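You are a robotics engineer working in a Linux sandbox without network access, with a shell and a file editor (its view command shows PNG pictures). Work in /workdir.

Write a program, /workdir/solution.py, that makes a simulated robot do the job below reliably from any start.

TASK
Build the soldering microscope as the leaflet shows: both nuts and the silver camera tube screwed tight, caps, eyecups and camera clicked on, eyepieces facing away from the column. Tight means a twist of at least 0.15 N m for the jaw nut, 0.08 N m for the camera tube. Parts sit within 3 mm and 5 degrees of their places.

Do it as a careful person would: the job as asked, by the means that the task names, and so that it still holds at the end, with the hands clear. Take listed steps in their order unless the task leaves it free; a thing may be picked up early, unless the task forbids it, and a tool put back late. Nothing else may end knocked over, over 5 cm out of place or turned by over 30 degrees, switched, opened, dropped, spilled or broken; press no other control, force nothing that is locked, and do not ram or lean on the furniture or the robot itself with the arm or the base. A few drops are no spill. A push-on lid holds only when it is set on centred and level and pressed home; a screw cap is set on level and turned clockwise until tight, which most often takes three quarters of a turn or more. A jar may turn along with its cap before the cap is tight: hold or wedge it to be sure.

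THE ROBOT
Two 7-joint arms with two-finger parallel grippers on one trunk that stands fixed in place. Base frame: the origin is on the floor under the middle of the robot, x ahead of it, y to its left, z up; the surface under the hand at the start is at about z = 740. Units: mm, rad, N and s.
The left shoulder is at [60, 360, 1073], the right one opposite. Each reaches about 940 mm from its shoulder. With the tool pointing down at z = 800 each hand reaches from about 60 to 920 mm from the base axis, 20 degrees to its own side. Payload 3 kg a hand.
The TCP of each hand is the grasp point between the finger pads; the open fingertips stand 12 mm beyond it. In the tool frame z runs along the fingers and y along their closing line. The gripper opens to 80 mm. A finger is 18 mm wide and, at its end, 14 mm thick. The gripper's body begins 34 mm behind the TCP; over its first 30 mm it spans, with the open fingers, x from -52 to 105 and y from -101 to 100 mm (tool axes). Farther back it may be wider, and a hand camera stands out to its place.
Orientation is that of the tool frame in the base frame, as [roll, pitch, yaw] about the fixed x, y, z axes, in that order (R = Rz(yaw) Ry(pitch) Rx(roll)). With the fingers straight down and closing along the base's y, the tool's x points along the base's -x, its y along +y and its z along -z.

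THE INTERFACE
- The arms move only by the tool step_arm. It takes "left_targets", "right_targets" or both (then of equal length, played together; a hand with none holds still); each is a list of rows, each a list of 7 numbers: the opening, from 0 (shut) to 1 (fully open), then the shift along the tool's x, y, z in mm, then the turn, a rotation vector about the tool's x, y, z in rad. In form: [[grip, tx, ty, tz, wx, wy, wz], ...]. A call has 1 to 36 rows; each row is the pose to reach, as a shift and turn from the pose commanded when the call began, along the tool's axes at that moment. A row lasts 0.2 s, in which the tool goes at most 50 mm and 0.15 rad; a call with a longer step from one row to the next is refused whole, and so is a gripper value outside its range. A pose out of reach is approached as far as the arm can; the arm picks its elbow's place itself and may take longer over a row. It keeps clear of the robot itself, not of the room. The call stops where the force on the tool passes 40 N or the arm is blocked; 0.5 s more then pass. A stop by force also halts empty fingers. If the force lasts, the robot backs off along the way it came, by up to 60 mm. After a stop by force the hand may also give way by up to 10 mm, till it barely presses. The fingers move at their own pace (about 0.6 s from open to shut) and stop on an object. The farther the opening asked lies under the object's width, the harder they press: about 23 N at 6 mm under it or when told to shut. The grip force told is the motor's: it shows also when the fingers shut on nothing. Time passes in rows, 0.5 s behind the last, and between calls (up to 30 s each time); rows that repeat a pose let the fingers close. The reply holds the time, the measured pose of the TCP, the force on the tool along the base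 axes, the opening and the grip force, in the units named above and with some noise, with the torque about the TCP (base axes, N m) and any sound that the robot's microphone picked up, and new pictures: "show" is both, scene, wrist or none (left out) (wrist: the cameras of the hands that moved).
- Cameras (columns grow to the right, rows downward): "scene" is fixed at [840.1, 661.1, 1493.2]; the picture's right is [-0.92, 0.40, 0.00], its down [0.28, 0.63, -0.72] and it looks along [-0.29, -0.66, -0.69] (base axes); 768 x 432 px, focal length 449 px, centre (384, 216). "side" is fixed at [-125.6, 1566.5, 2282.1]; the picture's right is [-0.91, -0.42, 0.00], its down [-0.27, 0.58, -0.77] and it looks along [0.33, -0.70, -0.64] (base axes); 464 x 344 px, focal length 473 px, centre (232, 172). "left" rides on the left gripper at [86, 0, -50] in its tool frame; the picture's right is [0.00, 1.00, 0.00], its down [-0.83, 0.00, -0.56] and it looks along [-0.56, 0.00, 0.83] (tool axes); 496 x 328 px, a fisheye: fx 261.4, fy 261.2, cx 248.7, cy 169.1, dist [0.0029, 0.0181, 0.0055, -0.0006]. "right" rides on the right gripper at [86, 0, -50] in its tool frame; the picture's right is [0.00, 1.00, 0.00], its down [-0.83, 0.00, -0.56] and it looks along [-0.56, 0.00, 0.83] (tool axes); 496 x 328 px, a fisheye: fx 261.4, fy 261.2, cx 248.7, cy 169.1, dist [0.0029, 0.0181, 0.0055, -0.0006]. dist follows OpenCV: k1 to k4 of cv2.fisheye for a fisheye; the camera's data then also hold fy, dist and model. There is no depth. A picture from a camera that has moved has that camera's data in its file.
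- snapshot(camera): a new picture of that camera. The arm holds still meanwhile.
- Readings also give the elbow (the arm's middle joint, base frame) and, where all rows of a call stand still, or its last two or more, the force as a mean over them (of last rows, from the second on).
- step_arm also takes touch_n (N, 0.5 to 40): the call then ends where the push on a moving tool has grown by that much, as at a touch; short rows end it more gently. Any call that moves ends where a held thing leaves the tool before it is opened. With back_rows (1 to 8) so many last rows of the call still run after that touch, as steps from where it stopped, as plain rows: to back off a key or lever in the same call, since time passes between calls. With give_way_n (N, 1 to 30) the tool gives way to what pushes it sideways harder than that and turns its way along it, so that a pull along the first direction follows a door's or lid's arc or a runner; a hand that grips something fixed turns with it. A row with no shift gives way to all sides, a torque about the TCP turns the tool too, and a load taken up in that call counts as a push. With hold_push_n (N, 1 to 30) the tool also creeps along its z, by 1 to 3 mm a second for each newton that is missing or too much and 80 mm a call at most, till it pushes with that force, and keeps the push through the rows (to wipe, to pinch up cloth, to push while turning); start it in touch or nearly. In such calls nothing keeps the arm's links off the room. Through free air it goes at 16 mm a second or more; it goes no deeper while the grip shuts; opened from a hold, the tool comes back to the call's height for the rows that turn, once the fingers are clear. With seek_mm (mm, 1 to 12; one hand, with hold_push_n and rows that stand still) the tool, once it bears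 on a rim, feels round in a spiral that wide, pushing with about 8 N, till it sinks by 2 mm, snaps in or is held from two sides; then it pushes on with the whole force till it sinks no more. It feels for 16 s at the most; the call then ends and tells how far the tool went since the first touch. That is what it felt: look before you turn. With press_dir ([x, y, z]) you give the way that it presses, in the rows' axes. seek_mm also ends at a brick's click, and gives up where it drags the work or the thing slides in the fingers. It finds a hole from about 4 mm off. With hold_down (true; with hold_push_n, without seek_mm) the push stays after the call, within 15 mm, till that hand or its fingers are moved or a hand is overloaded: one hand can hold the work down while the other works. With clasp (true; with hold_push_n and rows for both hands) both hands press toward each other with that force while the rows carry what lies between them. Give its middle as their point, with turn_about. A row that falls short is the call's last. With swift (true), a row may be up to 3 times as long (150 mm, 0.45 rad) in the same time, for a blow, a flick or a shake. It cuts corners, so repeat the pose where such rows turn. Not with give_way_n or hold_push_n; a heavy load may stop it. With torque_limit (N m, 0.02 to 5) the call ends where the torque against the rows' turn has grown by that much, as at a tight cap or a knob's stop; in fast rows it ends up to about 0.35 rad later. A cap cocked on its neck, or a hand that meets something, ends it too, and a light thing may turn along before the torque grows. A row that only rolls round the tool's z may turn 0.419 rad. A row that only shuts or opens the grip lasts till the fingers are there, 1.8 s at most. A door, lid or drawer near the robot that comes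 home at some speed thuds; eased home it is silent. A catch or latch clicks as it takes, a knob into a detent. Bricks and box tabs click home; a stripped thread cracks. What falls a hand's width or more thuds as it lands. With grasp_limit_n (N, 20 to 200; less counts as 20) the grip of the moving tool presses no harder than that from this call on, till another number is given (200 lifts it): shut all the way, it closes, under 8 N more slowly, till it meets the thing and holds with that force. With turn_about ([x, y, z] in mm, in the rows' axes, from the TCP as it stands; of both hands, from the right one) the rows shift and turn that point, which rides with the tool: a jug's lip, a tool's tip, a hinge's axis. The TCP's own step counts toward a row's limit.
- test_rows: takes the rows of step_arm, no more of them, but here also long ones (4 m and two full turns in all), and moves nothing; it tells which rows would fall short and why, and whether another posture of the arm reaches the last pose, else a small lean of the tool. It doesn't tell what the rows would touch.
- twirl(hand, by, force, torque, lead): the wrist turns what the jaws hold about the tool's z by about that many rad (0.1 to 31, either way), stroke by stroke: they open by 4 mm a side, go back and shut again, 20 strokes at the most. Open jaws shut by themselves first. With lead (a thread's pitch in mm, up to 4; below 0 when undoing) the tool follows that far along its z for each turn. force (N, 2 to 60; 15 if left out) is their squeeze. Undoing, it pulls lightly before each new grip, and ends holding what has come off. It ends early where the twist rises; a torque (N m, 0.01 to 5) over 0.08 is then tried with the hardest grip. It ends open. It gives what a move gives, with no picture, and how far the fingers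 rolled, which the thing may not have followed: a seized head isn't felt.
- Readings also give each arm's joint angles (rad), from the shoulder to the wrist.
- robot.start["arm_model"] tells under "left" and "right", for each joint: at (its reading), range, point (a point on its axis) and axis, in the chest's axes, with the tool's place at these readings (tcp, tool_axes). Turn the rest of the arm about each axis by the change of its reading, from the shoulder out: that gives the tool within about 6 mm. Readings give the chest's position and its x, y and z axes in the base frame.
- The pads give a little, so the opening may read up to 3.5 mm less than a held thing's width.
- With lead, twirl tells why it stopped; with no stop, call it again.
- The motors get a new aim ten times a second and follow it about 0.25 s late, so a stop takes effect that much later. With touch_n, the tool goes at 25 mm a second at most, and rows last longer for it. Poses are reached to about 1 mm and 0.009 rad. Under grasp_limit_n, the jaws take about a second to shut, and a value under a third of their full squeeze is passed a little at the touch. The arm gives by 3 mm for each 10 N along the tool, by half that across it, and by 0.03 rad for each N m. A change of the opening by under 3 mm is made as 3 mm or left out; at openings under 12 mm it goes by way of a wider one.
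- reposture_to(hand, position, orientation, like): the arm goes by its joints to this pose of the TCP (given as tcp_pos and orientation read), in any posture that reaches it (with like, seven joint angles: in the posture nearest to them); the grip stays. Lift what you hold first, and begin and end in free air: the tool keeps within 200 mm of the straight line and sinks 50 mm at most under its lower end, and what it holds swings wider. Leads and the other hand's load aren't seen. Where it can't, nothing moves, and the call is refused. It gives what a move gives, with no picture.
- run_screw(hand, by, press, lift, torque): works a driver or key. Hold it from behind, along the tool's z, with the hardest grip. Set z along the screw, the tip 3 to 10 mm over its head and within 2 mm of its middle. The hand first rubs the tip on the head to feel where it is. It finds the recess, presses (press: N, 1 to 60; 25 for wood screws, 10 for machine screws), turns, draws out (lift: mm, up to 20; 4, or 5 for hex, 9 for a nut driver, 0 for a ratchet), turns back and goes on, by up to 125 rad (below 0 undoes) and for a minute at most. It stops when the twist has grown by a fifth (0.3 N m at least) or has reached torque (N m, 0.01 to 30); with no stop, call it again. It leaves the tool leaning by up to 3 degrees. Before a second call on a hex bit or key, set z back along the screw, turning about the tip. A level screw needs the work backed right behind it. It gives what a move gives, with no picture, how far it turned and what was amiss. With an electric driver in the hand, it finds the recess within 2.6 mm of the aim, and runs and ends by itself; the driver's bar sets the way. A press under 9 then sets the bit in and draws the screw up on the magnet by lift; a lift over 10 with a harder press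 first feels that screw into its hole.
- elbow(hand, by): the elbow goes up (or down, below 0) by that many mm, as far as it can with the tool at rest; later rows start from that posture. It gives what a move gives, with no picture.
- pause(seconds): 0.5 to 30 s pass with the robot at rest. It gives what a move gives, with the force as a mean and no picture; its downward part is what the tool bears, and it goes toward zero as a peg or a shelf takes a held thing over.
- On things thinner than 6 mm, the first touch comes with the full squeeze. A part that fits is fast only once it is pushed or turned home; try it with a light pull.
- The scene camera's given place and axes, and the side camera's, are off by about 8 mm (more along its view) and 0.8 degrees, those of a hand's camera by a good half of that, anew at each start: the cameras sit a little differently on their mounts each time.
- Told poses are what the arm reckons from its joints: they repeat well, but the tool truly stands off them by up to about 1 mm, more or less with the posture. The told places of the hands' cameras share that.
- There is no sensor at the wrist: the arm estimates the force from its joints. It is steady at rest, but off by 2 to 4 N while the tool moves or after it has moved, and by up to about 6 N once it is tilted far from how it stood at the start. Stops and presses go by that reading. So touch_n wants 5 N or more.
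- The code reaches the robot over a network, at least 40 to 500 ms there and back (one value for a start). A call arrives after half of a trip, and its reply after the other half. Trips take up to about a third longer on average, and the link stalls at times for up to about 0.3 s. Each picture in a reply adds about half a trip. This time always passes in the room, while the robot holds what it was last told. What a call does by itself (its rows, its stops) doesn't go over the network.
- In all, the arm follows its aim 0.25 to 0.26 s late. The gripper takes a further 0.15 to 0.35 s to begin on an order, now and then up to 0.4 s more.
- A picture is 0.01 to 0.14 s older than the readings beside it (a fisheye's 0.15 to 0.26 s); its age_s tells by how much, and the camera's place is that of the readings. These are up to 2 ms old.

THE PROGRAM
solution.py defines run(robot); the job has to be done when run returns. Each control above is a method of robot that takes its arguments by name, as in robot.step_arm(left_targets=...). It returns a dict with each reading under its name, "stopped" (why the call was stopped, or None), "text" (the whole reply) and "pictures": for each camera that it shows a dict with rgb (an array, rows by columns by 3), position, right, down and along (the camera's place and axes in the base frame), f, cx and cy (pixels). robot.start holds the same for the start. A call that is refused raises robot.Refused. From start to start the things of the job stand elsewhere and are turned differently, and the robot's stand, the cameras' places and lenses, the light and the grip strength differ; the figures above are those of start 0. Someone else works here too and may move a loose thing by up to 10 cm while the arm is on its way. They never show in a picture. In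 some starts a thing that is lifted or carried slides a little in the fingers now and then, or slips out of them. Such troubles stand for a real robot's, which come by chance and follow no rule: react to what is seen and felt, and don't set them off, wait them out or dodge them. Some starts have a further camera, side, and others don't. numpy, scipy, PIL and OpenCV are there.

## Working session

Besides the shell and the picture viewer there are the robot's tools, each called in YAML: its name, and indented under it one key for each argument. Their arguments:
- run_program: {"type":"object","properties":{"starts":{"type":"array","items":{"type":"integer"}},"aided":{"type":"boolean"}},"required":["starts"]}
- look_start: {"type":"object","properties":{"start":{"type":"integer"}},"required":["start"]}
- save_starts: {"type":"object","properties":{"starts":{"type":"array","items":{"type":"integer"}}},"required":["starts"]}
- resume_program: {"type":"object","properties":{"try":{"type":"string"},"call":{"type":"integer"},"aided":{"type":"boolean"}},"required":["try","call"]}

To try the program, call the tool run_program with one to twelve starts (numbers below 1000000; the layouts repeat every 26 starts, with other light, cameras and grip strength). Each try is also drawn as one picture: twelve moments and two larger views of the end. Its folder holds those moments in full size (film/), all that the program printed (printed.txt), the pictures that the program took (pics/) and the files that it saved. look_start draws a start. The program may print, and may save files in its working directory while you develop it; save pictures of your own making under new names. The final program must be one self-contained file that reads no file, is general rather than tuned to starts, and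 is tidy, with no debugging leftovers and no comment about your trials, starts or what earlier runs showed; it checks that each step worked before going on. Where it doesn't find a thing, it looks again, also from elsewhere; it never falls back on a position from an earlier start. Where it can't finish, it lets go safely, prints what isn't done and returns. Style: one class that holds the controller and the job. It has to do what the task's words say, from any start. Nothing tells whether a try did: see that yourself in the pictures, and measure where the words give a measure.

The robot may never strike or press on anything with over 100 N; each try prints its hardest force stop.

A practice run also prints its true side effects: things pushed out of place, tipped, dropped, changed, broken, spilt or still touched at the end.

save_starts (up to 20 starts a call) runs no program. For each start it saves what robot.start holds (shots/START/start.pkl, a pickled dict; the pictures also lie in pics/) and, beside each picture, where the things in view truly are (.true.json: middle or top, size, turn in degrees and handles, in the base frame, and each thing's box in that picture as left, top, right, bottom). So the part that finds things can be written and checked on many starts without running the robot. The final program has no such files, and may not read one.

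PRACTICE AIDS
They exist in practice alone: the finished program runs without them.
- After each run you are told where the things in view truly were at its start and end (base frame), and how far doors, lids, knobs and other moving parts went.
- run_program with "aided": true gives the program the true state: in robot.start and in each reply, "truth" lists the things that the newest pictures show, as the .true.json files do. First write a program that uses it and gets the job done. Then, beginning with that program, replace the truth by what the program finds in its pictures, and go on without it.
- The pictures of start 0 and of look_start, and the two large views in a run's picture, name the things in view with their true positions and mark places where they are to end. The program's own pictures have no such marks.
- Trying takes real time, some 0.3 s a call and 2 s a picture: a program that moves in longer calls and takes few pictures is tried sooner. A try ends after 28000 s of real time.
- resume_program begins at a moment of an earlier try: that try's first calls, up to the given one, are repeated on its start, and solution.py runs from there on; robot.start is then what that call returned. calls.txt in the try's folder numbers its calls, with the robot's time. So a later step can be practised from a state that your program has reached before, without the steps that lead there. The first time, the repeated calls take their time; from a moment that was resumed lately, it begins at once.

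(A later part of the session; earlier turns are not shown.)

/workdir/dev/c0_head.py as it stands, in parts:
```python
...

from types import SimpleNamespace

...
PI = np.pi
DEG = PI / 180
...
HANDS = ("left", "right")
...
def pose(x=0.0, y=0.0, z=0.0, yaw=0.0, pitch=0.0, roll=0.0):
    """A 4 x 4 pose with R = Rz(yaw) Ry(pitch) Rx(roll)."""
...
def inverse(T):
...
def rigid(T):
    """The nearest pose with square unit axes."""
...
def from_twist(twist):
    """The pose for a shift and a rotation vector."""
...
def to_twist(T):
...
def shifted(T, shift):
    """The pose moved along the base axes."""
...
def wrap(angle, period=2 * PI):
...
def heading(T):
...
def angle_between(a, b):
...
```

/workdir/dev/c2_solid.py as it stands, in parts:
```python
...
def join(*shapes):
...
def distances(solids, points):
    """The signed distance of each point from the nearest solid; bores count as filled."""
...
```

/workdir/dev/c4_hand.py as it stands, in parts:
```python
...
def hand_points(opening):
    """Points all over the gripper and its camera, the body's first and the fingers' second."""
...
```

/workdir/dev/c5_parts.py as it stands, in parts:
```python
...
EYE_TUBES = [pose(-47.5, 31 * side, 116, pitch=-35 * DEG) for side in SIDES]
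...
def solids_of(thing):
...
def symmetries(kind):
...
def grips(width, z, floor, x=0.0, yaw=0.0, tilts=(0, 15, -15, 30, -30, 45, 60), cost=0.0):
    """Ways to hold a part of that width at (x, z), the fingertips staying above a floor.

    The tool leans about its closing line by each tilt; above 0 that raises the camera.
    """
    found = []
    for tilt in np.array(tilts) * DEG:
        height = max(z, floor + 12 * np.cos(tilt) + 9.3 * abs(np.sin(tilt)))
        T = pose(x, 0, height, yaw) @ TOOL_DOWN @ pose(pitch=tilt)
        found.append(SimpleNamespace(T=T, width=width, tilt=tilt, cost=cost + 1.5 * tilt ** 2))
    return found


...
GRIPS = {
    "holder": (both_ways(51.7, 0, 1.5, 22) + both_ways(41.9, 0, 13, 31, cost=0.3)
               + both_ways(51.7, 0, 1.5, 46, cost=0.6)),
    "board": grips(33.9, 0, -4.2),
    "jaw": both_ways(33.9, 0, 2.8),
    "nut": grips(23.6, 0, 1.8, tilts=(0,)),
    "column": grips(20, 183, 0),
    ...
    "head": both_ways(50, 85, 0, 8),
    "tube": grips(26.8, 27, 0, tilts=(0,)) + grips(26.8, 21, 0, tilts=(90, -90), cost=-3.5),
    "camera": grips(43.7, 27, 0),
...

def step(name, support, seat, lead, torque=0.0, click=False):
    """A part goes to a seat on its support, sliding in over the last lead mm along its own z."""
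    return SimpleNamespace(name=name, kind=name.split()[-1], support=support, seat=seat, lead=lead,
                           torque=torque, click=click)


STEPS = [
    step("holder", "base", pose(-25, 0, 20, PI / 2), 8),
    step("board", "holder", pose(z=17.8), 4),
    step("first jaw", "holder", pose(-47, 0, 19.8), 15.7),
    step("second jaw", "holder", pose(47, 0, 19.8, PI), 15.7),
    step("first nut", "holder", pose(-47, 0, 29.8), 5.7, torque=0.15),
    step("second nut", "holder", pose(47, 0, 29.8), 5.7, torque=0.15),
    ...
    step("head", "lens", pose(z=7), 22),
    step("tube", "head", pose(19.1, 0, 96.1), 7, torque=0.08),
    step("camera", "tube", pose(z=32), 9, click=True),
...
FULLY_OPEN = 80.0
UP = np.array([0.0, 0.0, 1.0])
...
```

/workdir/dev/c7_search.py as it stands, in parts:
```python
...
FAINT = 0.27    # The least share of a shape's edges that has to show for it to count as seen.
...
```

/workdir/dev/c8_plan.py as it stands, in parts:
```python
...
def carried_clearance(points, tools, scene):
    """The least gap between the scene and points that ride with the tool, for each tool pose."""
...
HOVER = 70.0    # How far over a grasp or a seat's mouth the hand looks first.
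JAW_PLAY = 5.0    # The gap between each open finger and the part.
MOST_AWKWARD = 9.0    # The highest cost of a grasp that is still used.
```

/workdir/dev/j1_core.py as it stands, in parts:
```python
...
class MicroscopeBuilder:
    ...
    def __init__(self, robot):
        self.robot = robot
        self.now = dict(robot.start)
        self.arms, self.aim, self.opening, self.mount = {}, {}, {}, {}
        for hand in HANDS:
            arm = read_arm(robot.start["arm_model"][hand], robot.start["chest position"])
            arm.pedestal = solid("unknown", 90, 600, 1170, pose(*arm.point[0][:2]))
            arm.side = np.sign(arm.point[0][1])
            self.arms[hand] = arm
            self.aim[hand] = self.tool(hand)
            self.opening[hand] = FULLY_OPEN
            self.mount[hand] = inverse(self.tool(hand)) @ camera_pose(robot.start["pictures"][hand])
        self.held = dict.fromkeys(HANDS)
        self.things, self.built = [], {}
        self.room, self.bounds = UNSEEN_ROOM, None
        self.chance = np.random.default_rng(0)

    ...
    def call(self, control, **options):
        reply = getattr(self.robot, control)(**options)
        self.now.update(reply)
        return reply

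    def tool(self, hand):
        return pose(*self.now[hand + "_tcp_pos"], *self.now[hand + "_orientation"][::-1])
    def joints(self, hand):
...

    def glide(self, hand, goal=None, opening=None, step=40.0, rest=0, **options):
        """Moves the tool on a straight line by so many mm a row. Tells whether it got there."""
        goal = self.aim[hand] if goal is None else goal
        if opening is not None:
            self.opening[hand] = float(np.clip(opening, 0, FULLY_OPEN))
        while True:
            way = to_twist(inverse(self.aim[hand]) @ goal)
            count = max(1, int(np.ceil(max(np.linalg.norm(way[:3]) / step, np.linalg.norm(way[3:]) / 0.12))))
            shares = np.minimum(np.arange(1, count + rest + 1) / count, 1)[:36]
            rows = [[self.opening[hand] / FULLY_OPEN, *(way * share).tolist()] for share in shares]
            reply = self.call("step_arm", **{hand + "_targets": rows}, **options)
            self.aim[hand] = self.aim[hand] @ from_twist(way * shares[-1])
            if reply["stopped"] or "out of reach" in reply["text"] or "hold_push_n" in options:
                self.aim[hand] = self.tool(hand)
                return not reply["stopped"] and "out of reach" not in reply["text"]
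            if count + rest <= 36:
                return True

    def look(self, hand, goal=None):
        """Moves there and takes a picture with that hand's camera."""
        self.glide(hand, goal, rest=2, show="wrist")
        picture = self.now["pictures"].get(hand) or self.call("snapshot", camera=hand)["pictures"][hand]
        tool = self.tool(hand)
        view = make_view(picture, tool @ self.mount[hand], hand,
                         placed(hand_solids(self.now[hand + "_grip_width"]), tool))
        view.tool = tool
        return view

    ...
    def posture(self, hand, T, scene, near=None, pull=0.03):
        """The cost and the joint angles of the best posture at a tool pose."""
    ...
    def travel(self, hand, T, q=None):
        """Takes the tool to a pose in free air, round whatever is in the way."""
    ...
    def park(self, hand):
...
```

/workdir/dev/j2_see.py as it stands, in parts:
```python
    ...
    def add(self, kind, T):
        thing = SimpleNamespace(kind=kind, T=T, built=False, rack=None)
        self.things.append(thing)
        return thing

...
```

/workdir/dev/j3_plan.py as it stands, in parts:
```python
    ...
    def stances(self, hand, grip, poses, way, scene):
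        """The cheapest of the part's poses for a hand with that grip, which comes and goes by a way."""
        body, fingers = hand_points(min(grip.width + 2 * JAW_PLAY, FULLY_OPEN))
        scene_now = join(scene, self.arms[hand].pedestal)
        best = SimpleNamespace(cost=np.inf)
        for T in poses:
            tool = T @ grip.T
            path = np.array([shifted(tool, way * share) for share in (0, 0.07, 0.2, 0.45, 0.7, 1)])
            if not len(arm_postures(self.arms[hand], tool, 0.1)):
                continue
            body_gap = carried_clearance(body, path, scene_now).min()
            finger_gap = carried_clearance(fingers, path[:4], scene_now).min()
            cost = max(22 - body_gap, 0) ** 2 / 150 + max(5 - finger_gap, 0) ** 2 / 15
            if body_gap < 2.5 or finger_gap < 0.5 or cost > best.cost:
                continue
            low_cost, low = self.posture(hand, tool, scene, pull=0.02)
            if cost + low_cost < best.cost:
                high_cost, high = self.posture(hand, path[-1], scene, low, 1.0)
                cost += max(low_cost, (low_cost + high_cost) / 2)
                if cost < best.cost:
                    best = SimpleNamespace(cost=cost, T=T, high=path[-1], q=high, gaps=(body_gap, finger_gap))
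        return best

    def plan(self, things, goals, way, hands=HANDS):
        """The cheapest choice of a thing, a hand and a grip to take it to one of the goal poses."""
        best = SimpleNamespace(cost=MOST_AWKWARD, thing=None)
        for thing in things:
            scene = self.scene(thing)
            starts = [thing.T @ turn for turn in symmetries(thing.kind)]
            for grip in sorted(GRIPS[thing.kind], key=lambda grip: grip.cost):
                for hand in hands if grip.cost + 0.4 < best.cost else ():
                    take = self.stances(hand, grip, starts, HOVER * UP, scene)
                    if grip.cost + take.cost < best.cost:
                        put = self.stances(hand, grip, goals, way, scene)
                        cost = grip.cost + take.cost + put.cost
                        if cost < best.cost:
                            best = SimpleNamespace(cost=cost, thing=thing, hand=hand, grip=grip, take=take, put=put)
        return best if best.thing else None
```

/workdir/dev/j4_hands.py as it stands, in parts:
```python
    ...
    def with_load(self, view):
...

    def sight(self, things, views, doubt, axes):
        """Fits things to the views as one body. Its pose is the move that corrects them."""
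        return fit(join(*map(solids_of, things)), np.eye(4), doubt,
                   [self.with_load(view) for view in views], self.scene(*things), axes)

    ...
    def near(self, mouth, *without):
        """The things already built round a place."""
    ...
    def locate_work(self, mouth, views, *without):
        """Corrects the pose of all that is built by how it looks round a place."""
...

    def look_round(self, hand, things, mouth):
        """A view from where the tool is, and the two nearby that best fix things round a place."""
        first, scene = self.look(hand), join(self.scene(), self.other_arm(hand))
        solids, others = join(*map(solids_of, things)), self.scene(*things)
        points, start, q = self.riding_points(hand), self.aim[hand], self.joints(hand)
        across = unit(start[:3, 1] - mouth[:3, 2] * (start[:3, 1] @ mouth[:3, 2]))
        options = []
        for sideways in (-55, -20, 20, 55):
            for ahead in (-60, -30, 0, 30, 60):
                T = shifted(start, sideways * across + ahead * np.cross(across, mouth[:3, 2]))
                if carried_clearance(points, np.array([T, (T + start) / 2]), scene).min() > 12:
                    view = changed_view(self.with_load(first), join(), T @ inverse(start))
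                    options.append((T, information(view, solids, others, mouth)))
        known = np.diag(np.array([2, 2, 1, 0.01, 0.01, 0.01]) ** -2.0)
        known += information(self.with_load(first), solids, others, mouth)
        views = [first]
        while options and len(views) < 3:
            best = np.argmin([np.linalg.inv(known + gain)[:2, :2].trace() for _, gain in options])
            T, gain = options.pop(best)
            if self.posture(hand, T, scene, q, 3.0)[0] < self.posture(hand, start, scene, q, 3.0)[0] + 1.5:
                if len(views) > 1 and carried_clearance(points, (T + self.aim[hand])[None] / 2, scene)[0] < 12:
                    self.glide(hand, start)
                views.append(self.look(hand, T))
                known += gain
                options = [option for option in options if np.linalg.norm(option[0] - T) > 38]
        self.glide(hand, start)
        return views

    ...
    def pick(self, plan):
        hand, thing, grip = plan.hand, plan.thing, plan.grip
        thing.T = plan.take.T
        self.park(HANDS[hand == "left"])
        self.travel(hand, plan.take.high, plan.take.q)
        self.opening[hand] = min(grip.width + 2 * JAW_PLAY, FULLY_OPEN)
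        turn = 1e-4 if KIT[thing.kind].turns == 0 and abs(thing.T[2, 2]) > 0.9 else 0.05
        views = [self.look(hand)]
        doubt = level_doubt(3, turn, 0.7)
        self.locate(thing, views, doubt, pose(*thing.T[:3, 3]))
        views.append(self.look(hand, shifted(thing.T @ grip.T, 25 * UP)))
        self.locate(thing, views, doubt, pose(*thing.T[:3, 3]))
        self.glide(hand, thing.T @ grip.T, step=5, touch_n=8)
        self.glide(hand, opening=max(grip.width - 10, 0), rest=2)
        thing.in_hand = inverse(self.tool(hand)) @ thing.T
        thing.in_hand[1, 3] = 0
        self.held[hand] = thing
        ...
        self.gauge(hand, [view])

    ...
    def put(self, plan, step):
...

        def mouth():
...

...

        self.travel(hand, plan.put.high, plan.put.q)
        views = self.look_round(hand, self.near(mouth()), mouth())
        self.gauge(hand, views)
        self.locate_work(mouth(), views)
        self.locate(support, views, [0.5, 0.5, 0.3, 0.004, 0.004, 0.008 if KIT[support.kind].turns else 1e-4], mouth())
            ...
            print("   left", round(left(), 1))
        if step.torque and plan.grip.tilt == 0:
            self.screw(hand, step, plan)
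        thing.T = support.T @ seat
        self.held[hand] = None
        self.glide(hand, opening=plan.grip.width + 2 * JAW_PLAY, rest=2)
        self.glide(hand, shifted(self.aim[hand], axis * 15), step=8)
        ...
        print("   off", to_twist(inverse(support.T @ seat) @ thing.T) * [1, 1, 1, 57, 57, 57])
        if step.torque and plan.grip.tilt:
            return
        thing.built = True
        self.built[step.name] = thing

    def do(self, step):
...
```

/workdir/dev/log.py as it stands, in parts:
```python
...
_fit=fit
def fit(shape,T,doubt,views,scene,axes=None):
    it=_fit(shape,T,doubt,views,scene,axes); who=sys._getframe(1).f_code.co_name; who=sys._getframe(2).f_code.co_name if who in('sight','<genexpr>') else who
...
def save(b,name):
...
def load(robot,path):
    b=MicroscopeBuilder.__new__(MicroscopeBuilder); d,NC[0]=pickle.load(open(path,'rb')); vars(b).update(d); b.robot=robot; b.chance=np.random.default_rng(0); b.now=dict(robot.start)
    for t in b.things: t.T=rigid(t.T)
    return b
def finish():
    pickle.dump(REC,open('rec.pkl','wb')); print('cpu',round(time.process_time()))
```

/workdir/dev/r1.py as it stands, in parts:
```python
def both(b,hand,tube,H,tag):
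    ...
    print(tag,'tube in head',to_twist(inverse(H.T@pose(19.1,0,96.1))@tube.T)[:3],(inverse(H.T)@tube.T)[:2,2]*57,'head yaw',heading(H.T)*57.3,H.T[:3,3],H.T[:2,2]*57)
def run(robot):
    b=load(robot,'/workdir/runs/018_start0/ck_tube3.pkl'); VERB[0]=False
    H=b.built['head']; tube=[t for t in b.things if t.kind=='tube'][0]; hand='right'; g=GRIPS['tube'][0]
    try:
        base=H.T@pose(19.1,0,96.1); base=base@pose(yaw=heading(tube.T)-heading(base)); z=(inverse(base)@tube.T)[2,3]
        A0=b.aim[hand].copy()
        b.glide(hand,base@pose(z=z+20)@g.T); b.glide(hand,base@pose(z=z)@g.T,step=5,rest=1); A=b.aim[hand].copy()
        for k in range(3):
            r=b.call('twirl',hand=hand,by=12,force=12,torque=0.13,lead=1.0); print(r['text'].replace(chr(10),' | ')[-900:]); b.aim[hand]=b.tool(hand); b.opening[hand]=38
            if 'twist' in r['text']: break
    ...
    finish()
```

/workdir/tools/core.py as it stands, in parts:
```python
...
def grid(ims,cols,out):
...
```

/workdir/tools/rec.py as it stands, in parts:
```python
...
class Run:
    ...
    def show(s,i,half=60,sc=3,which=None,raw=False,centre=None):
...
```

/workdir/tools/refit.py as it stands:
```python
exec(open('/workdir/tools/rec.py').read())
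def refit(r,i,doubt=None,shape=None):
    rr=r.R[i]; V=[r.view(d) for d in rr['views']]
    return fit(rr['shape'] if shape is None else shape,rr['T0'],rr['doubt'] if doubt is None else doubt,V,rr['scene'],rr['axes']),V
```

```bash
cd /workdir
python - <<'E'
p='dev/j1_core.py'; s=open(p).read()
s=s.replace('''        self.now.update(reply)
        return reply
''','''        self.now.update(reply)
        self.sounds += [line for line in reply["text"].splitlines() if line.startswith("heard")]
        return reply
''')
s=s.replace('''        self.now = dict(robot.start)
''','''        self.now, self.sounds = dict(robot.start), []
''')
old=s[s.index("    def glide("):s.index("    def look(self")]
new='''    def glide(self, hand, goal=None, opening=None, step=40.0, rest=0, **options):
        """Sets the fingers, then moves the tool straight by so many mm a row. Tells whether it got there."""
        goal = self.aim[hand] if goal is None else goal
        wait = opening is not None
        if wait:
            self.opening[hand] = float(np.clip(opening, 0, FULLY_OPEN))
        while True:
            way = to_twist(inverse(self.aim[hand]) @ goal)
            turn = 0.41 if abs(way[:5]).max() < 1e-6 else 0.12
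            count = max(1, int(np.ceil(max(np.linalg.norm(way[:3]) / step, np.linalg.norm(way[3:]) / turn))))
            shares = np.minimum(np.arange(1 - wait, count + rest + 1) / count, 1)
            rows = [[self.opening[hand] / FULLY_OPEN, *(way * share).tolist()] for share in shares[:36]]
            reply = self.call("step_arm", **{hand + "_targets": rows}, **options)
            self.aim[hand] = rigid(self.aim[hand] @ from_twist(rows[-1][1:]))
            short = reply["stopped"] or "out of reach" in reply["text"]
            if short or "hold_push_n" in options:
                self.aim[hand] = self.tool(hand)
                return not short
            if len(shares) <= 36:
                return True
            wait = False

'''
s=s.replace(old,new)
open(p,'w').write(s)

p='dev/c5_parts.py'; s=open(p).read()
s=s.replace('''found.append(SimpleNamespace(T=T, width=width, tilt=tilt, cost=cost + 1.5 * tilt ** 2))''','''found.append(SimpleNamespace(T=T, width=width, tilt=tilt, cost=cost))''')
s=s.replace('''"nut": grips(23.6, 0, 1.8, tilts=(0,)),''','''"nut": grips(23.6, 0, 1.8),''')
s=s.replace('''grips(26.8, 27, 0, tilts=(0,)) + grips(26.8, 21, 0, tilts=(90, -90), cost=-3.5),''','''grips(26.8, 27, 0) + grips(26.8, 21, 0, tilts=(75, -75, 90, -90, 105, 120)),''')
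s=s.replace('''def step(name, support, seat, lead, torque=0.0, click=False):
    """A part goes to a seat on its support, sliding in over the last lead mm along its own z."""
    return SimpleNamespace(name=name, kind=name.split()[-1], support=support, seat=seat, lead=lead,
                           torque=torque, click=click)
''','''def step(name, support, seat, lead, thread=0.0, torque=0.0, click=False):
    """A part goes to a seat on its support along its own z. It meets the support lead mm before
    the seat. Over the last mm of thread it is screwed, till it takes that torque."""
    return SimpleNamespace(name=name, kind=name.split()[-1], support=support, seat=seat, lead=lead,
                           thread=thread, torque=torque, click=click)
''')
s=s.replace("5.7, torque=0.15","5.7, thread=5.7, torque=0.15").replace("7, torque=0.08","7, thread=3.0, torque=0.08")
open(p,'w').write(s)

p='dev/j3_plan.py'; s=open(p).read()
s=s.replace('''            cost = max(22 - body_gap, 0) ** 2 / 150 + max(5 - finger_gap, 0) ** 2 / 15
''','''            cost = (max(22 - body_gap, 0) ** 2 / 150 + max(5 - finger_gap, 0) ** 2 / 15
                    + 0.75 * angle_between(way, -tool[:3, 2]) ** 2)
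''')
s=s.replace("best = SimpleNamespace(cost=cost, T=T, high=path[-1], q=high, gaps=(body_gap, finger_gap))","best = SimpleNamespace(cost=cost, hand=hand, grip=grip, T=T, high=path[-1], q=high)")
s=s.replace("sorted(GRIPS[thing.kind], key=lambda grip: grip.cost)","sorted(GRIPS[thing.kind], key=lambda grip: grip.cost + grip.tilt ** 2)")
s+='''
    def best_stance(self, options, poses, way, scene):
        """The cheapest hand and grip for a part that stays where it is."""
        best = min((self.stances(hand, grip, poses, way, scene) for grip in options for hand in HANDS),
                   key=lambda stance: stance.cost)
        if best.cost > MOST_AWKWARD:
            raise RuntimeError("no hand can get at it")
        return best
'''
open(p,'w').write(s)
E
cat > dev/j5_screw.py <<'E'

    # ------------------------------------------------------------ screwing and straightening

    def reach_for(self, stance):
        self.park(HANDS[stance.hand == "left"])
        self.travel(stance.hand, stance.high, stance.q)
        self.opening[stance.hand] = min(stance.grip.width + 2 * JAW_PLAY, FULLY_OPEN)

    def free_turns(self, hand, T, grip, scene, most):
        """The angles, at most so far apart, between which a hand can turn a part about its z."""
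        body, fingers = hand_points(grip.width + 2 * JAW_PLAY)
        ends = []
        for sign in (-1, 1):
            angle, q = 0.0, self.joints(hand)
            usual = self.posture(hand, T @ grip.T, scene, q, 1.0)[0]
            while abs(angle) < most:
                tool = T @ pose(yaw=angle + 0.1 * sign) @ grip.T
                cost, q = self.posture(hand, tool, scene, q, 1.0)
                if (cost > usual + 1 or carried_clearance(body, tool[None], scene)[0] < 8
                        or carried_clearance(fingers, tool[None], scene)[0] < 0.5):
                    break
                angle += 0.1 * sign
            ends.append(angle)
        if ends[1] - ends[0] <= most:
            return ends
        middle = np.clip(0, ends[0] + most / 2, ends[1] - most / 2)
        return middle - most / 2, middle + most / 2

    def screw(self, step):
        """Turns a part down its thread stroke by stroke, till it resists twice running.

        The head turns easily in the objective and would roll the tube out of the pads. So the tube
        gets short strokes, with the pads across the way in which it would escape.
        """
        thing, support = self.built[step.name], self.built[step.support]
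        turns, most = ([pose(), pose(yaw=PI)], 0.8) if step.kind == "tube" else (symmetries(step.kind), 2.8)
        height = (inverse(support.T @ step.seat) @ thing.T)[2, 3]
        seat, scene = step.seat @ pose(z=height), self.scene(thing)
        stance = self.best_stance(GRIPS[step.kind], [support.T @ seat @ turn for turn in turns], HOVER * UP, scene)
        hand, grip, seat = stance.hand, stance.grip, inverse(support.T) @ stance.T
        self.reach_for(stance)
        self.locate_work(thing.T, self.look_round(hand, self.near(thing.T), thing.T))
        T = support.T @ seat
        self.glide(hand, T @ pose(z=20) @ grip.T)
        self.glide(hand, T @ grip.T, step=5, touch_n=8)
        end, start = self.free_turns(hand, T, grip, scene, most)
        turned, twists = 0.0, []
        print("   screw", hand, grip.tilt / DEG, start, end, height)
        while len(twists) < 2 or min(twists[-2:]) < step.torque + 0.03:
            if turned > 2 * PI * step.thread + 14:
                raise RuntimeError("it does not get tight")
            T = support.T @ seat @ pose(z=-min(turned / (2 * PI), height))
            self.glide(hand, T @ pose(yaw=start) @ grip.T @ pose(), rest=0)
            self.glide(hand, T @ pose(yaw=end) @ grip.T, opening=grip.width - 10)
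            loaded = self.now[hand + "_ft_torque"][2]; F = np.array(self.now[hand + "_wrist_force"]); w = self.now[hand + "_grip_width"]
            self.glide(hand, opening=grip.width + 2 * JAW_PLAY)
            twists.append(loaded - self.now[hand + "_ft_torque"][2])
            turned += start - end
            print(f"   {turned:.1f} {twists[-1]:.2f} {F - self.now[hand + '_wrist_force']} {w}", self.sounds[-1:], end=";")
            self.glide(hand, T @ pose(yaw=start) @ grip.T)
        thing.T = support.T @ step.seat
        self.glide(hand, support.T @ seat @ grip.T)
        self.glide(hand, support.T @ seat @ pose(z=50) @ grip.T)
        return hand
E
python - <<'E'
p='/workdir/dev/j5_screw.py'; s=open(p).read()
s=s.replace('''            self.glide(hand, T @ pose(yaw=start) @ grip.T @ pose(), rest=0)
''','''            self.glide(hand, T @ pose(yaw=start) @ grip.T)
''')
open(p,'w').write(s)
p='/workdir/dev/j4_hands.py'; s=open(p).read()
s=s.replace('''        if step.torque and plan.grip.tilt == 0:
            self.screw(hand, step, plan)
        thing.T = support.T @ seat
''','''        seat = seat @ pose(z=step.thread)
        thing.T = support.T @ seat
''')
s=s.replace('''        if step.torque and plan.grip.tilt:
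            return
''','')
open(p,'w').write(s)
p='/workdir/dev/log.py'; s=open(p).read()
s=s.replace("b.now=dict(robot.start)\n","b.now=dict(robot.start); b.sounds=[]\n")
open(p,'w').write(s)
s=open('/workdir/dev/r1.py').read()
s=s[:s.index('def run')]+'''def run(robot):
    b=load(robot,'/workdir/runs/018_start0/ck_tube3.pkl'); VERB[0]=False
    H=b.built['head']; tube=[t for t in b.things if t.kind=='tube'][0]; tube.built=True; b.built['tube']=tube
    try:
        hand=b.screw(STEPS[13])
        both(b,hand,tube,H,'end'); save(b,'tube4')
    except Exception: traceback.print_exc(file=sys.stdout)
    finish()
'''
open('/workdir/dev/r1.py','w').write(s)
E
tools/build.sh dev/aid.py dev/log.py dev/r1.py
```

```text
1633 solution.py
```

resume_program:
  try: "018_start0"
  call: 398

```text
start 0: the program ran to its end; ended at 1150 s after 113 calls; force stops 0; side effects: none; picture: runs/020_start0/film.png
truly, at the start (base frame, mm): microscope base middle [581.0, -29.0, 775.0], turned -87.0 degrees; board holder middle [540.0, 263.0, 758.0], turned 55.0 degrees; phone circuit board middle [411.0, 151.0, 754.0], turned -99.0 degrees; holder jaw middle [541.0, 398.0, 745.0], turned 149.0 degrees; holder jaw middle [562.0, 145.0, 745.0], turned -2.0 degrees; square column middle [672.0, 153.0, 845.0], turned -84.0 degrees; height sleeve middle [376.0, -44.0, 775.0], turned -113.0 degrees; focus arm middle [817.0, 225.0, 769.0], turned 118.0 degrees; ring light middle [663.0, -347.0, 758.0], turned -34.0 degrees; objective lens middle [523.0, -427.0, 754.0], turned -87.0 degrees; microscope head middle [659.0, -211.0, 806.0], turned -75.0 degrees; eyepiece middle [780.0, 29.0, 763.0], turned -21.0 degrees; eyepiece middle [407.0, -263.0, 763.0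], turned -179.0 degrees; jaw nut middle [565.0, -313.0, 747.0], turned 55.0 degrees; jaw nut middle [456.0, -268.0, 747.0], turned -110.0 degrees; column cap middle [493.0, 129.0, 748.0], turned 97.0 degrees
truly, at the end (base frame, mm): microscope base middle [581.0, -29.0, 775.0], turned -87.0 degrees; board holder middle [556.0, -30.0, 778.0], turned -87.0 degrees; phone circuit board middle [556.0, -31.0, 780.0], turned -87.0 degrees; holder jaw middle [558.0, -73.0, 785.0], turned -88.0 degrees; holder jaw middle [553.0, 13.0, 785.0], turned 94.0 degrees; square column middle [665.0, -25.0, 860.0], turned -87.0 degrees; height sleeve middle [666.0, -25.0, 845.0], turned -169.0 degrees; focus arm middle [602.0, -27.0, 908.0], turned -87.0 degrees; ring light middle [556.0, -30.0, 886.0], turned 132.0 degrees; objective lens middle [555.0, -30.0, 901.0], turned -37.0 degrees; microscope head middle [548.0, -21.0, 956.0], turned -141.0 degrees; eyepiece middle [780.0, 29.0, 763.0], turned -21.0 degrees; eyepiece middle [407.0, -263.0, 763.0], turned -179.0 degrees; jaw nut middle [553.0, 17.0, 801.0], turned -173.0 degrees; jaw nut middle [558.0, -77.0, 798.0], turned -19.0 degrees; column cap middle [664.0, -24.0, 956.0], turned -177.0 degrees
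   screw right 0.0 0.4 -0.4 2.4488281723330374
   0.8 -0.02 [0.9 0.3 0.3] 26.1 [];   1.6 -0.08 [-0.2  0.3  1.3] 26.1 [];   2.4 -0.01 [-0.5 -0.5  0.1] 26.1 [];   3.2 -0.03 [ 0.1 -0.5 -0.3] 26.1 [];   4.0 0.01 [-0.5  0.  -0.1] 26.1 [];   4.8 -0.04 [-1.4  0.  -0.4] 26.1 [];   5.6 -0.02 [-0.1 -0.8  0. ] 26.1 [];   6.4 0.00 [-0.2 -0.1  0.8] 26.1 [];   7.2 0.00 [-0.2 -0.5  0. ] 26.4 [];   8.0 -0.01 [0.  0.2 0.1] 26.4 [];   8.8 0.00 [0.3 0.  0.4] 26.4 [];   9.6 0.02 [0.1 0.1 0.1] 26.4 [];   10.4 0.01 [-0.5  0.   0.1] 26.4 [];   11.2 -0.01 [0.  0.1 0.1] 26.4 [];   12.0 -0.08 [-0.5 -0.6  1.1] 26.4 [];   12.8 -0.02 [ 0.1  0.5 -0.4] 26.4 [];   13.6 0.01 [-0.2 -0.4  0.2] 26.4 [];   14.4 -0.02 [ 0.1 -0.4 -0.2] 26.4 [];   15.2 -0.01 [ 0.1 -0.2 -0.1] 26.4 [];   16.0 0.05 [-0.4 -0.5 -0.1] 26.4 [];   16.8 0.01 [-0.3 -0.9 -0.1] 26.4 [];   17.6 -0.02 [0.3 0.  0.5] 26.4 [];   18.4 -0.06 [-0.2  0.  -0.1] 26.4 [];   19.2 0.19 [-3.4 -1.6  1.7] 26.4 [];   20.0 0.16 [-1.3 -4.9  6.4] 27.0 [];end tube in head [0. 0. 0.] [-0. -0.] head yaw 2.987974215400317 [555.56 -30.13 893.7 ] [-1.36 -0.2 ]
== before tube4 call 511 clock 1150.0
cpu 3
```

```bash
cd /workdir; tail -22 runs/020_start0/trace.txt | cut -c1-170; ls runs/020_start0/pics | tail -12; tail -30 runs/020_start0/calls.txt | cut -c1-200 | head -12; cat > /tmp/a.py <<'E'
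exec(open('/workdir/tools/refit.py').read())
r=Run('020')
ims=r.show(0,half=110,sc=2)+r.show(len(r.R)-1,half=110,sc=2)
grid(ims,3,'/tmp/o.png')
E
python /tmp/a.py
```

```text
  #493 step_ r [] p=[ 571.4  -29.4 1017.4] F=[ 0.9 -0.8 -1.2] Tz=0.07 w=36.3 t=1121.8 
  #494 step_ r [] p=[ 571.4  -29.5 1017.6] F=[ 0.7  0.2 -1. ] Tz=0.07 w=36.3 t=1122.8 
  #495 step_ r [] p=[ 571.3  -30.2 1017.4] F=[ 1.6 -0.5 -0.6] Tz=-0.02 w=26.4 t=1124.6 
  #496 step_ r [] p=[ 572.   -29.5 1017.7] F=[ 1.8 -0.5 -0.5] Tz=0.04 w=36.3 t=1126.2 
  #497 step_ r [] p=[ 571.7  -29.5 1017.7] F=[ 0.  -0.9  0.3] Tz=0.0 w=36.3 t=1127.6 
  #498 step_ r [] p=[ 571.7  -29.5 1017.9] F=[ 2.1 -0.5  0.7] Tz=0.0 w=36.3 t=1128.6 
  #499 step_ r [] p=[ 571.3  -31.  1018.1] F=[-2.  -3.3  0.3] Tz=0.18 w=26.4 t=1130.4 
  #500 step_ r [] p=[ 571.7  -30.2 1018. ] F=[ 1.4 -1.7 -1.4] Tz=-0.01 w=36.3 t=1132.4 
  #501 step_ r [] p=[ 571.4  -29.9 1017.8] F=[ 0.8 -0.4 -2.5] Tz=-0.12 w=36.3 t=1133.6 
  #502 step_ r [] p=[ 571.4  -29.4 1018. ] F=[ 1.4 -0.4 -2.9] Tz=-0.09 w=36.3 t=1134.7 
  #503 step_ r [] p=[ 572.1  -32.4 1020.5] F=[ 0.2 -7.3  3.9] Tz=0.14 w=27.0 t=1136.5 
  #504 step_ r [] p=[ 571.7  -33.4 1020.5] F=[ 1.5 -2.4 -2.5] Tz=-0.02 w=37.2 t=1138.8 
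  #505 step_ r [] p=[ 571.5  -30.1 1017.7] F=[ 1.7 -1.1  0. ] Tz=-0.07 w=37.2 t=1140.0 
  #506 step_ r [] p=[ 571.8  -30.  1019.9] F=[ 2.1  0.1 -1.4] Tz=-0.08 w=37.2 t=1141.7 
  #507 step_ r [] p=[ 570.2  -30.  1069.9] F=[ 2.  -1.1 -1.8] Tz=0.03 w=36.9 t=1143.0 
  #508 step_ r ['show'] p=[ 570.   -29.7 1070.3] F=[ 1.1 -1.1 -2.2] Tz=0.02 w=36.9 t=1144.4 
  #509 step_ r ['show'] p=[ 599.1   -8.  1070.6] F=[ 1.4 -1.3 -1.7] Tz=-0.06 w=36.9 t=1146.4 
  #510 step_ r ['show'] p=[ 633.   -81.7 1071.6] F=[-0.2  1.3  0.4] Tz=0.05 w=36.9 t=1148.4 
  #511 step_ r [] p=[ 570.   -29.7 1070.2] F=[ 1.8 -0.5 -0.8] Tz=0.06 w=36.9 t=1150.0 
  [1] locate head sup 0.07 seen 684 move [ 0.52  0.3  -0.15 -0.28  0.14  1.84] err [0.57 0.61 0.44]
  [2] locate tube sup 0.10 seen 301 move [ 2.13  3.73 -1.37 -1.81  1.33  0.  ] err [0.56 0.4  0.5 ]
  [3] locate head sup 0.06 seen 683 move [-0.33  0.36  0.28 -0.13 -0.09 -0.26] err [0.55 0.57 0.44]
459_right.json
459_right.png
460_right.json
460_right.png
461_right.json
461_right.png
570_right.json
570_right.png
571_right.json
571_right.png
572_right.json
572_right.png
482 1105.5 s step_arm
483 1107.3 s step_arm
484 1109.0 s step_arm
485 1110.2 s step_arm
486 1111.3 s step_arm
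487 1113.2 s step_arm
488 1114.8 s step_arm
489 1116.1 s step_arm
490 1117.2 s step_arm
491 1118.9 s step_arm
492 1120.4 s step_arm
493 1121.8 s step_arm
```

View /tmp/o.png

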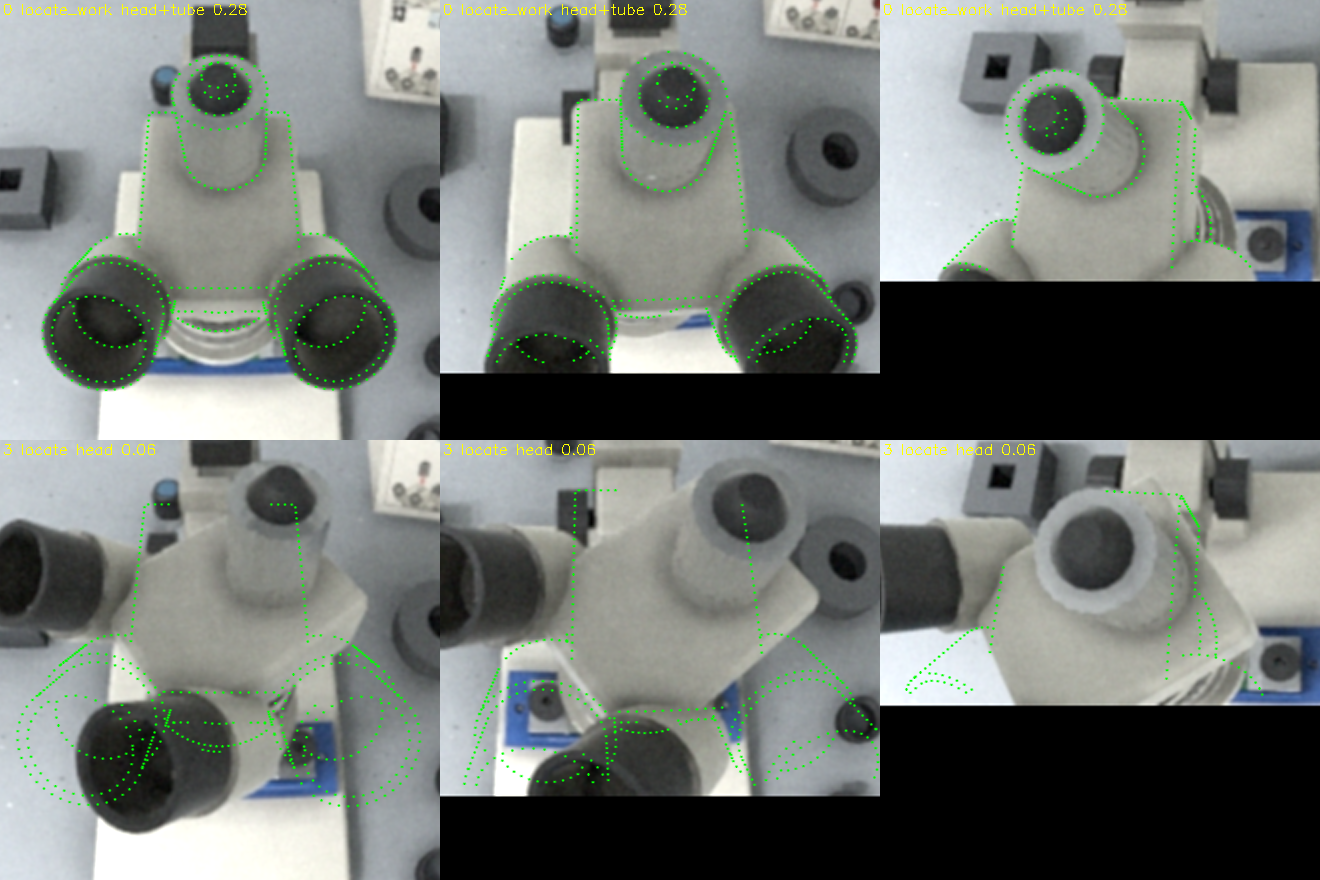

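```bash
cd /workdir
python - <<'E'
p='/workdir/dev/j5_screw.py'; s=open(p).read()
s=s[:s.index("    def screw(")]+'''    def screw(self, step):
        """Turns a part down its thread stroke by stroke, till it resists twice running.

        The last strokes are short, and on the tube the pads then lie across the way in which the
        head, which is loose in the objective, drags it along.
        """
        thing, support = self.built[step.name], self.built[step.support]
        turns = [pose(), pose(yaw=PI)] if step.kind == "tube" else symmetries(step.kind)
        height = np.clip((inverse(support.T @ step.seat) @ thing.T)[2, 3], 0, step.thread)
        scene = self.scene(thing)
        seats = [support.T @ step.seat @ pose(z=height) @ turn for turn in turns]
        stance = self.best_stance(GRIPS[step.kind], seats, HOVER * UP, scene)
        hand, grip, seat = stance.hand, stance.grip, inverse(support.T) @ stance.T
        self.reach_for(stance)
        self.locate_work(support, thing.T, self.look_round(hand, self.near(support, thing.T), thing.T))
        T = support.T @ seat
        self.glide(hand, T @ pose(z=20) @ grip.T)
        self.glide(hand, T @ grip.T, step=5, touch_n=8)
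        low, high = self.free_turns(hand, T, grip, scene, 2.8)
        turned, resisted = 0.0, 0
        print("   screw", hand, grip.tilt / DEG, low, high, height)
        while resisted < 2:
            if turned > 2 * PI * step.thread + 12:
                raise RuntimeError("it does not get tight")
            stroke = min(max(0 if resisted else 2 * PI * step.thread - 2 - turned, 0.4), high - low)
            start = np.clip(stroke / 2, low + stroke, high)
            T = support.T @ seat @ pose(z=-min(turned / (2 * PI), height))
            self.glide(hand, T @ pose(yaw=start) @ grip.T)
            self.glide(hand, T @ pose(yaw=start - stroke) @ grip.T, opening=grip.width - 10)
            twist = self.now[hand + "_ft_torque"][2]; F = np.array(self.now[hand + "_wrist_force"]); w = self.now[hand + "_grip_width"]
            self.glide(hand, opening=grip.width + 2 * JAW_PLAY)
            twist -= self.now[hand + "_ft_torque"][2]
            resisted = resisted + 1 if twist > step.torque + 0.02 else 0
            turned += stroke
            print(f"   {turned:.1f} {twist:.2f} {w}", *self.sounds[-1:], end=";")
        thing.T = support.T @ step.seat
        self.glide(hand, opening=grip.width + 4 * JAW_PLAY if step.kind == "tube" else None)
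        self.glide(hand, shifted(self.aim[hand], 55 * UP), step=15)
        return hand

    def head_error(self):
        return wrap(heading(self.built["base"].T) - heading(self.built["head"].T))

    def locate_head(self, hand):
        """Finds how far the head has been turned."""
        head = self.built["head"]
        group, top = self.carried_by(head), head.T @ pose(-20, 0, 100)
        views = self.look_round(hand, group, top)
        turns = [head.T @ pose(yaw=yaw) @ inverse(head.T) for yaw in np.arange(-96, 37, 12) * DEG]
        item = max((self.sight(group, views, [1, 1, 0.6, 0.008, 0.008, 0.1], head.T, turn) for turn in turns),
                   key=lambda item: item.support)
        if item.support < FAINT:
            raise RuntimeError("the head is not seen")
        self.move(head, item.T)

    def head_handles(self):
        """The kind and pose of the outermost round thing on each eye tube."""
        for name, tube in zip(("first", "second"), EYE_TUBES):
            outer = self.built.get(name + " cup") or self.built.get(name + " eyepiece")
            yield (outer.kind, outer.T) if outer else ("eyepiece", self.built["head"].T @ tube @ pose(z=-41))

    def straighten_head(self):
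        """Turns the head till the eyepieces face away from the column."""
        head = self.built["head"]
        for _ in range(5):
            print("   head error", self.head_error() / DEG)
            if abs(self.head_error()) < 2 * DEG:
                return
            angle = np.clip(self.head_error(), -0.7, 0.7)
            turn, best = head.T @ pose(yaw=angle) @ inverse(head.T), SimpleNamespace(cost=MOST_AWKWARD)
            scene, rest = self.scene(), self.scene(*self.carried_by(head))
            for kind, T in self.head_handles():
                for hand, grip, spin in product(HANDS, GRIPS[kind][:3], symmetries(kind)[::2]):
                    stance = self.stances(hand, grip, [T @ spin], HOVER * T[:3, 2], scene)
                    if stance.cost < best.cost:
                        after = self.stances(hand, grip, [turn @ T @ spin], HOVER * turn[:3, :3] @ T[:3, 2], rest)
                        stance.cost = max(stance.cost, after.cost)
                        best = min(best, stance, key=lambda stance: stance.cost)
            if best.cost == MOST_AWKWARD:
                raise RuntimeError("no hand can get at the head")
            hand, hold = best.hand, inverse(head.T) @ best.T
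            self.reach_for(best)
            self.locate_work(head, best.T, self.look_round(hand, self.carried_by(head), best.T))
            self.glide(hand, head.T @ hold @ pose(z=25) @ best.grip.T)
            self.glide(hand, head.T @ hold @ best.grip.T, step=5, touch_n=8)
            self.glide(hand, opening=best.grip.width - 10)
            angle = np.clip(self.head_error(), -0.7, 0.7)
            for share in np.linspace(0, 1, 2 + int(abs(angle) / 0.15))[1:]:
                self.glide(hand, head.T @ pose(yaw=share * angle) @ hold @ best.grip.T, step=4)
                print("    F", np.array(self.now[hand + "_wrist_force"]))
            self.move(head, head.T @ pose(yaw=angle) @ inverse(head.T))
            self.glide(hand, opening=best.grip.width + 2 * JAW_PLAY)
            self.glide(hand, head.T @ hold @ pose(z=HOVER) @ best.grip.T, step=15)
            self.locate_head(hand)
        raise RuntimeError("the head does not stay straight")
'''
open(p,'w').write(s)
p='/workdir/dev/c0_head.py'; s=open(p).read()
s=s.replace("from types import","from itertools import product\nfrom types import"); open(p,'w').write(s)
p='/workdir/dev/j2_see.py'; s=open(p).read()
s=s.replace("built=False, rack=None)","built=False, support=None, rack=None)"); open(p,'w').write(s)
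p='/workdir/dev/j4_hands.py'; s=open(p).read()
old=s[s.index("    def sight("):s.index("    def look_round(")]
new='''    def sight(self, things, views, doubt, axes, start=np.eye(4)):
        """Fits things to the views as one body. Its pose is the move that corrects them."""
        return fit(join(*map(solids_of, things)), start, doubt,
                   [self.with_load(view) for view in views], self.scene(*things), axes)

    def carried_by(self, root):
        """A thing and all that is built on it."""
        return [root, *[t for thing in self.things if thing.support is root for t in self.carried_by(thing)]]

    def move(self, root, T):
        for thing in self.carried_by(root):
            thing.T = rigid(T @ thing.T)

    def locate(self, thing, views, doubt, axes=None):
        """Corrects a thing's pose by close views. Tells whether they show it."""
        item = self.sight([thing], views, doubt, thing.T if axes is None else axes)
        if item.support > FAINT:
            self.move(thing, item.T)
        return item.support > FAINT

    def body_of(self, thing):
        """The head, which turns in its seat, if the thing is built on it, and else the base."""
        return thing if thing.kind in ("head", "base") else self.body_of(thing.support)

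    def near(self, support, mouth):
        """The things that are fast to a support round a place."""
        return [thing for thing in self.carried_by(self.body_of(support))
                if distances(solids_of(thing), mouth[:3, 3]) < 40]

    def locate_work(self, support, mouth, views):
        """Corrects the pose of all that is fast to a support by how it looks round a place."""
        body = self.body_of(support)
        if body.kind == "head":
            doubt, axes = [1.5, 1.5, 0.8, 0.008, 0.008, 0.05], body.T @ pose(z=80)
        else:
            lean = 0.008 if "column" in self.built else 0.001
            doubt, axes = [1.5, 1.5, 0.8, lean, lean, 0.01], mouth
        item = self.sight(self.near(support, mouth), views, doubt, axes)
        if item.support > FAINT:
            self.move(body, item.T)
        return item.support > FAINT

'''
s=s.replace(old,new)
s=s.replace("self.near(mouth())","self.near(support, mouth())").replace("self.locate_work(mouth(), views)","self.locate_work(support, mouth(), views)")
s=s.replace("        thing.built = True\n","        thing.built, thing.support = True, support\n")
s=s.replace("self.glide(hand, opening=max(grip.width - 10, 0), rest=2)","self.glide(hand, opening=max(grip.width - 10, 0))")
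s=s.replace("self.glide(hand, opening=plan.grip.width + 2 * JAW_PLAY, rest=2)","self.glide(hand, opening=plan.grip.width + 2 * JAW_PLAY)")
open(p,'w').write(s)
p='/workdir/dev/log.py'; s=open(p).read()
s=s.replace("    for t in b.things: t.T=rigid(t.T)\n","""    for t in b.things:
        t.T=rigid(t.T)
        if not hasattr(t,'support'): t.support=None
    for st in STEPS:
        if st.name in b.built: b.built[st.name].support=b.built[st.support]
""").replace("def fit(shape,T,doubt,views,scene,axes=None):","def fit(shape,T,doubt,views,scene,axes=None):")
open(p,'w').write(s)
s=open('/workdir/dev/r1.py').read()
s='''def run(robot):
    b=load(robot,'/workdir/runs/018_start0/ck_tube3.pkl'); VERB[0]=False
    H=b.built['head']; tube=[t for t in b.things if t.kind=='tube'][0]; tube.built=True; b.built['tube']=tube; tube.support=H
    try:
        hand=b.screw(STEPS[13]); b.locate_head(hand); b.straighten_head()
        for st in STEPS[14:]:
            save(b,st.name); b.do(st); print(b.sounds, b.head_error()/DEG)
        save(b,'end')
    except Exception: traceback.print_exc(file=sys.stdout)
    finish()
'''
open('/workdir/dev/r1.py','w').write(s)
E
tools/build.sh dev/aid.py dev/log.py dev/r1.py
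```

```text
1711 solution.py
```

resume_program:
  try: "018_start0"
  call: 398

```text
start 0: the program ran to its end; ended at 1505 s after 234 calls; force stops 0; side effects: none; picture: runs/021_start0/film.png
truly, at the start (base frame, mm): microscope base middle [581.0, -29.0, 775.0], turned -87.0 degrees; board holder middle [540.0, 263.0, 758.0], turned 55.0 degrees; phone circuit board middle [411.0, 151.0, 754.0], turned -99.0 degrees; holder jaw middle [541.0, 398.0, 745.0], turned 149.0 degrees; holder jaw middle [562.0, 145.0, 745.0], turned -2.0 degrees; square column middle [672.0, 153.0, 845.0], turned -84.0 degrees; height sleeve middle [376.0, -44.0, 775.0], turned -113.0 degrees; focus arm middle [817.0, 225.0, 769.0], turned 118.0 degrees; ring light middle [663.0, -347.0, 758.0], turned -34.0 degrees; objective lens middle [523.0, -427.0, 754.0], turned -87.0 degrees; microscope head middle [659.0, -211.0, 806.0], turned -75.0 degrees; eyepiece middle [780.0, 29.0, 763.0], turned -21.0 degrees; eyepiece middle [407.0, -263.0, 763.0], turned -179.0 degrees; jaw nut middle [565.0, -313.0, 747.0], turned 55.0 degrees; jaw nut middle [456.0, -268.0, 747.0], turned -110.0 degrees; column cap middle [493.0, 129.0, 748.0], turned 97.0 degrees
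truly, at the end (base frame, mm): microscope base middle [581.0, -29.0, 775.0], turned -87.0 degrees; board holder middle [556.0, -30.0, 778.0], turned -87.0 degrees; phone circuit board middle [556.0, -31.0, 780.0], turned -87.0 degrees; holder jaw middle [558.0, -73.0, 785.0], turned -88.0 degrees; holder jaw middle [553.0, 13.0, 785.0], turned 94.0 degrees; square column middle [665.0, -25.0, 860.0], turned -87.0 degrees; height sleeve middle [666.0, -25.0, 845.0], turned -168.0 degrees; focus arm middle [602.0, -28.0, 908.0], turned -87.0 degrees; ring light middle [556.0, -30.0, 886.0], turned 132.0 degrees; objective lens middle [556.0, -30.0, 901.0], turned -17.0 degrees; microscope head middle [545.0, -31.0, 956.0], turned -87.0 degrees; eyepiece middle [502.0, -2.0, 1012.0], turned -90.0 degrees; eyepiece middle [506.0, -64.0, 1012.0], turned 121.0 degrees; jaw nut middle [553.0, 17.0, 801.0], turned -173.0 degrees; jaw nut middle [558.0, -77.0, 798.0], turned -19.0 degrees; column cap middle [664.0, -25.0, 956.0], turned -177.0 degrees
   screw right 0.0 -1.4 1.4 2.4488281723330374
   2.8 0.05 26.4;   5.6 -0.02 26.4;   8.4 0.08 26.4;   11.2 -0.01 26.1;   14.0 0.10 26.1;   16.8 0.03 26.1;   17.2 0.01 26.1;   17.6 -0.01 26.4;   18.0 -0.02 26.4;   18.4 -0.01 26.4;   18.8 0.09 26.4;   19.2 -0.01 26.4;   19.6 0.07 26.4;   20.0 0.22 26.7;   20.4 0.14 27.0;   head error 68.64162846160869
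    F [ 1.1  0.9 -0.8]
    F [ 1.1  1.9 -2.7]
    F [-0.3  1.7 -1.7]
    F [ 0.8  0.1 -1.9]
    F [-1.2  1.5 -1.9]
   head error 29.46820099973282
    F [ 0.8  0.2 -1.6]
    F [ 0.8  1.1 -1.1]
    F [ 1.4 -1.3 -0.1]
    F [ 0.   1.4 -2.3]
   head error 0.5120812922522167
== before camera call 494 clock 1179.7
camera right 0 [ 0.  0. 27.] 0.3 0.0
   left 4.1
   left 3.7
   off [-0.    0.46  4.2  -0.11 -0.08  0.  ]
[] -0.8351882569652357
== before first eyepiece call 519 clock 1247.7
first eyepiece left 0 [ 0.  0. 34.] 0.1 0.1
   left 0.4
   off [ 0.03 -0.31  0.25  0.17 -0.02 -0.  ]
[] -1.070123461569029
== before second eyepiece call 545 clock 1297.3
second eyepiece left -30 [ 0.  0. 34.] 0.9 0.3
   left 0.6
   off [ 0.11 -0.25  0.57 -0.04  0.27  0.  ]
[] -1.012961025341328
== before first cup call 573 clock 1352.2
first cup right 0 [ 0.  0. 15.] 0.4 0.1
   left 0.2
   left 0.3
   off [-0.16  0.35  1.9  -0.54 -0.41 -0.  ]
[] -2.5019615519392264
== before second cup call 601 clock 1431.1
second cup right 15 [ 0.  0. 17.] 0.5 0.1
   left 0.3
   left 0.2
   off [-0.23 -0.19  1.91  0.16 -0.29 -0.  ]
[] -0.1971710670777937
== before end call 632 clock 1505.2
cpu 51
```

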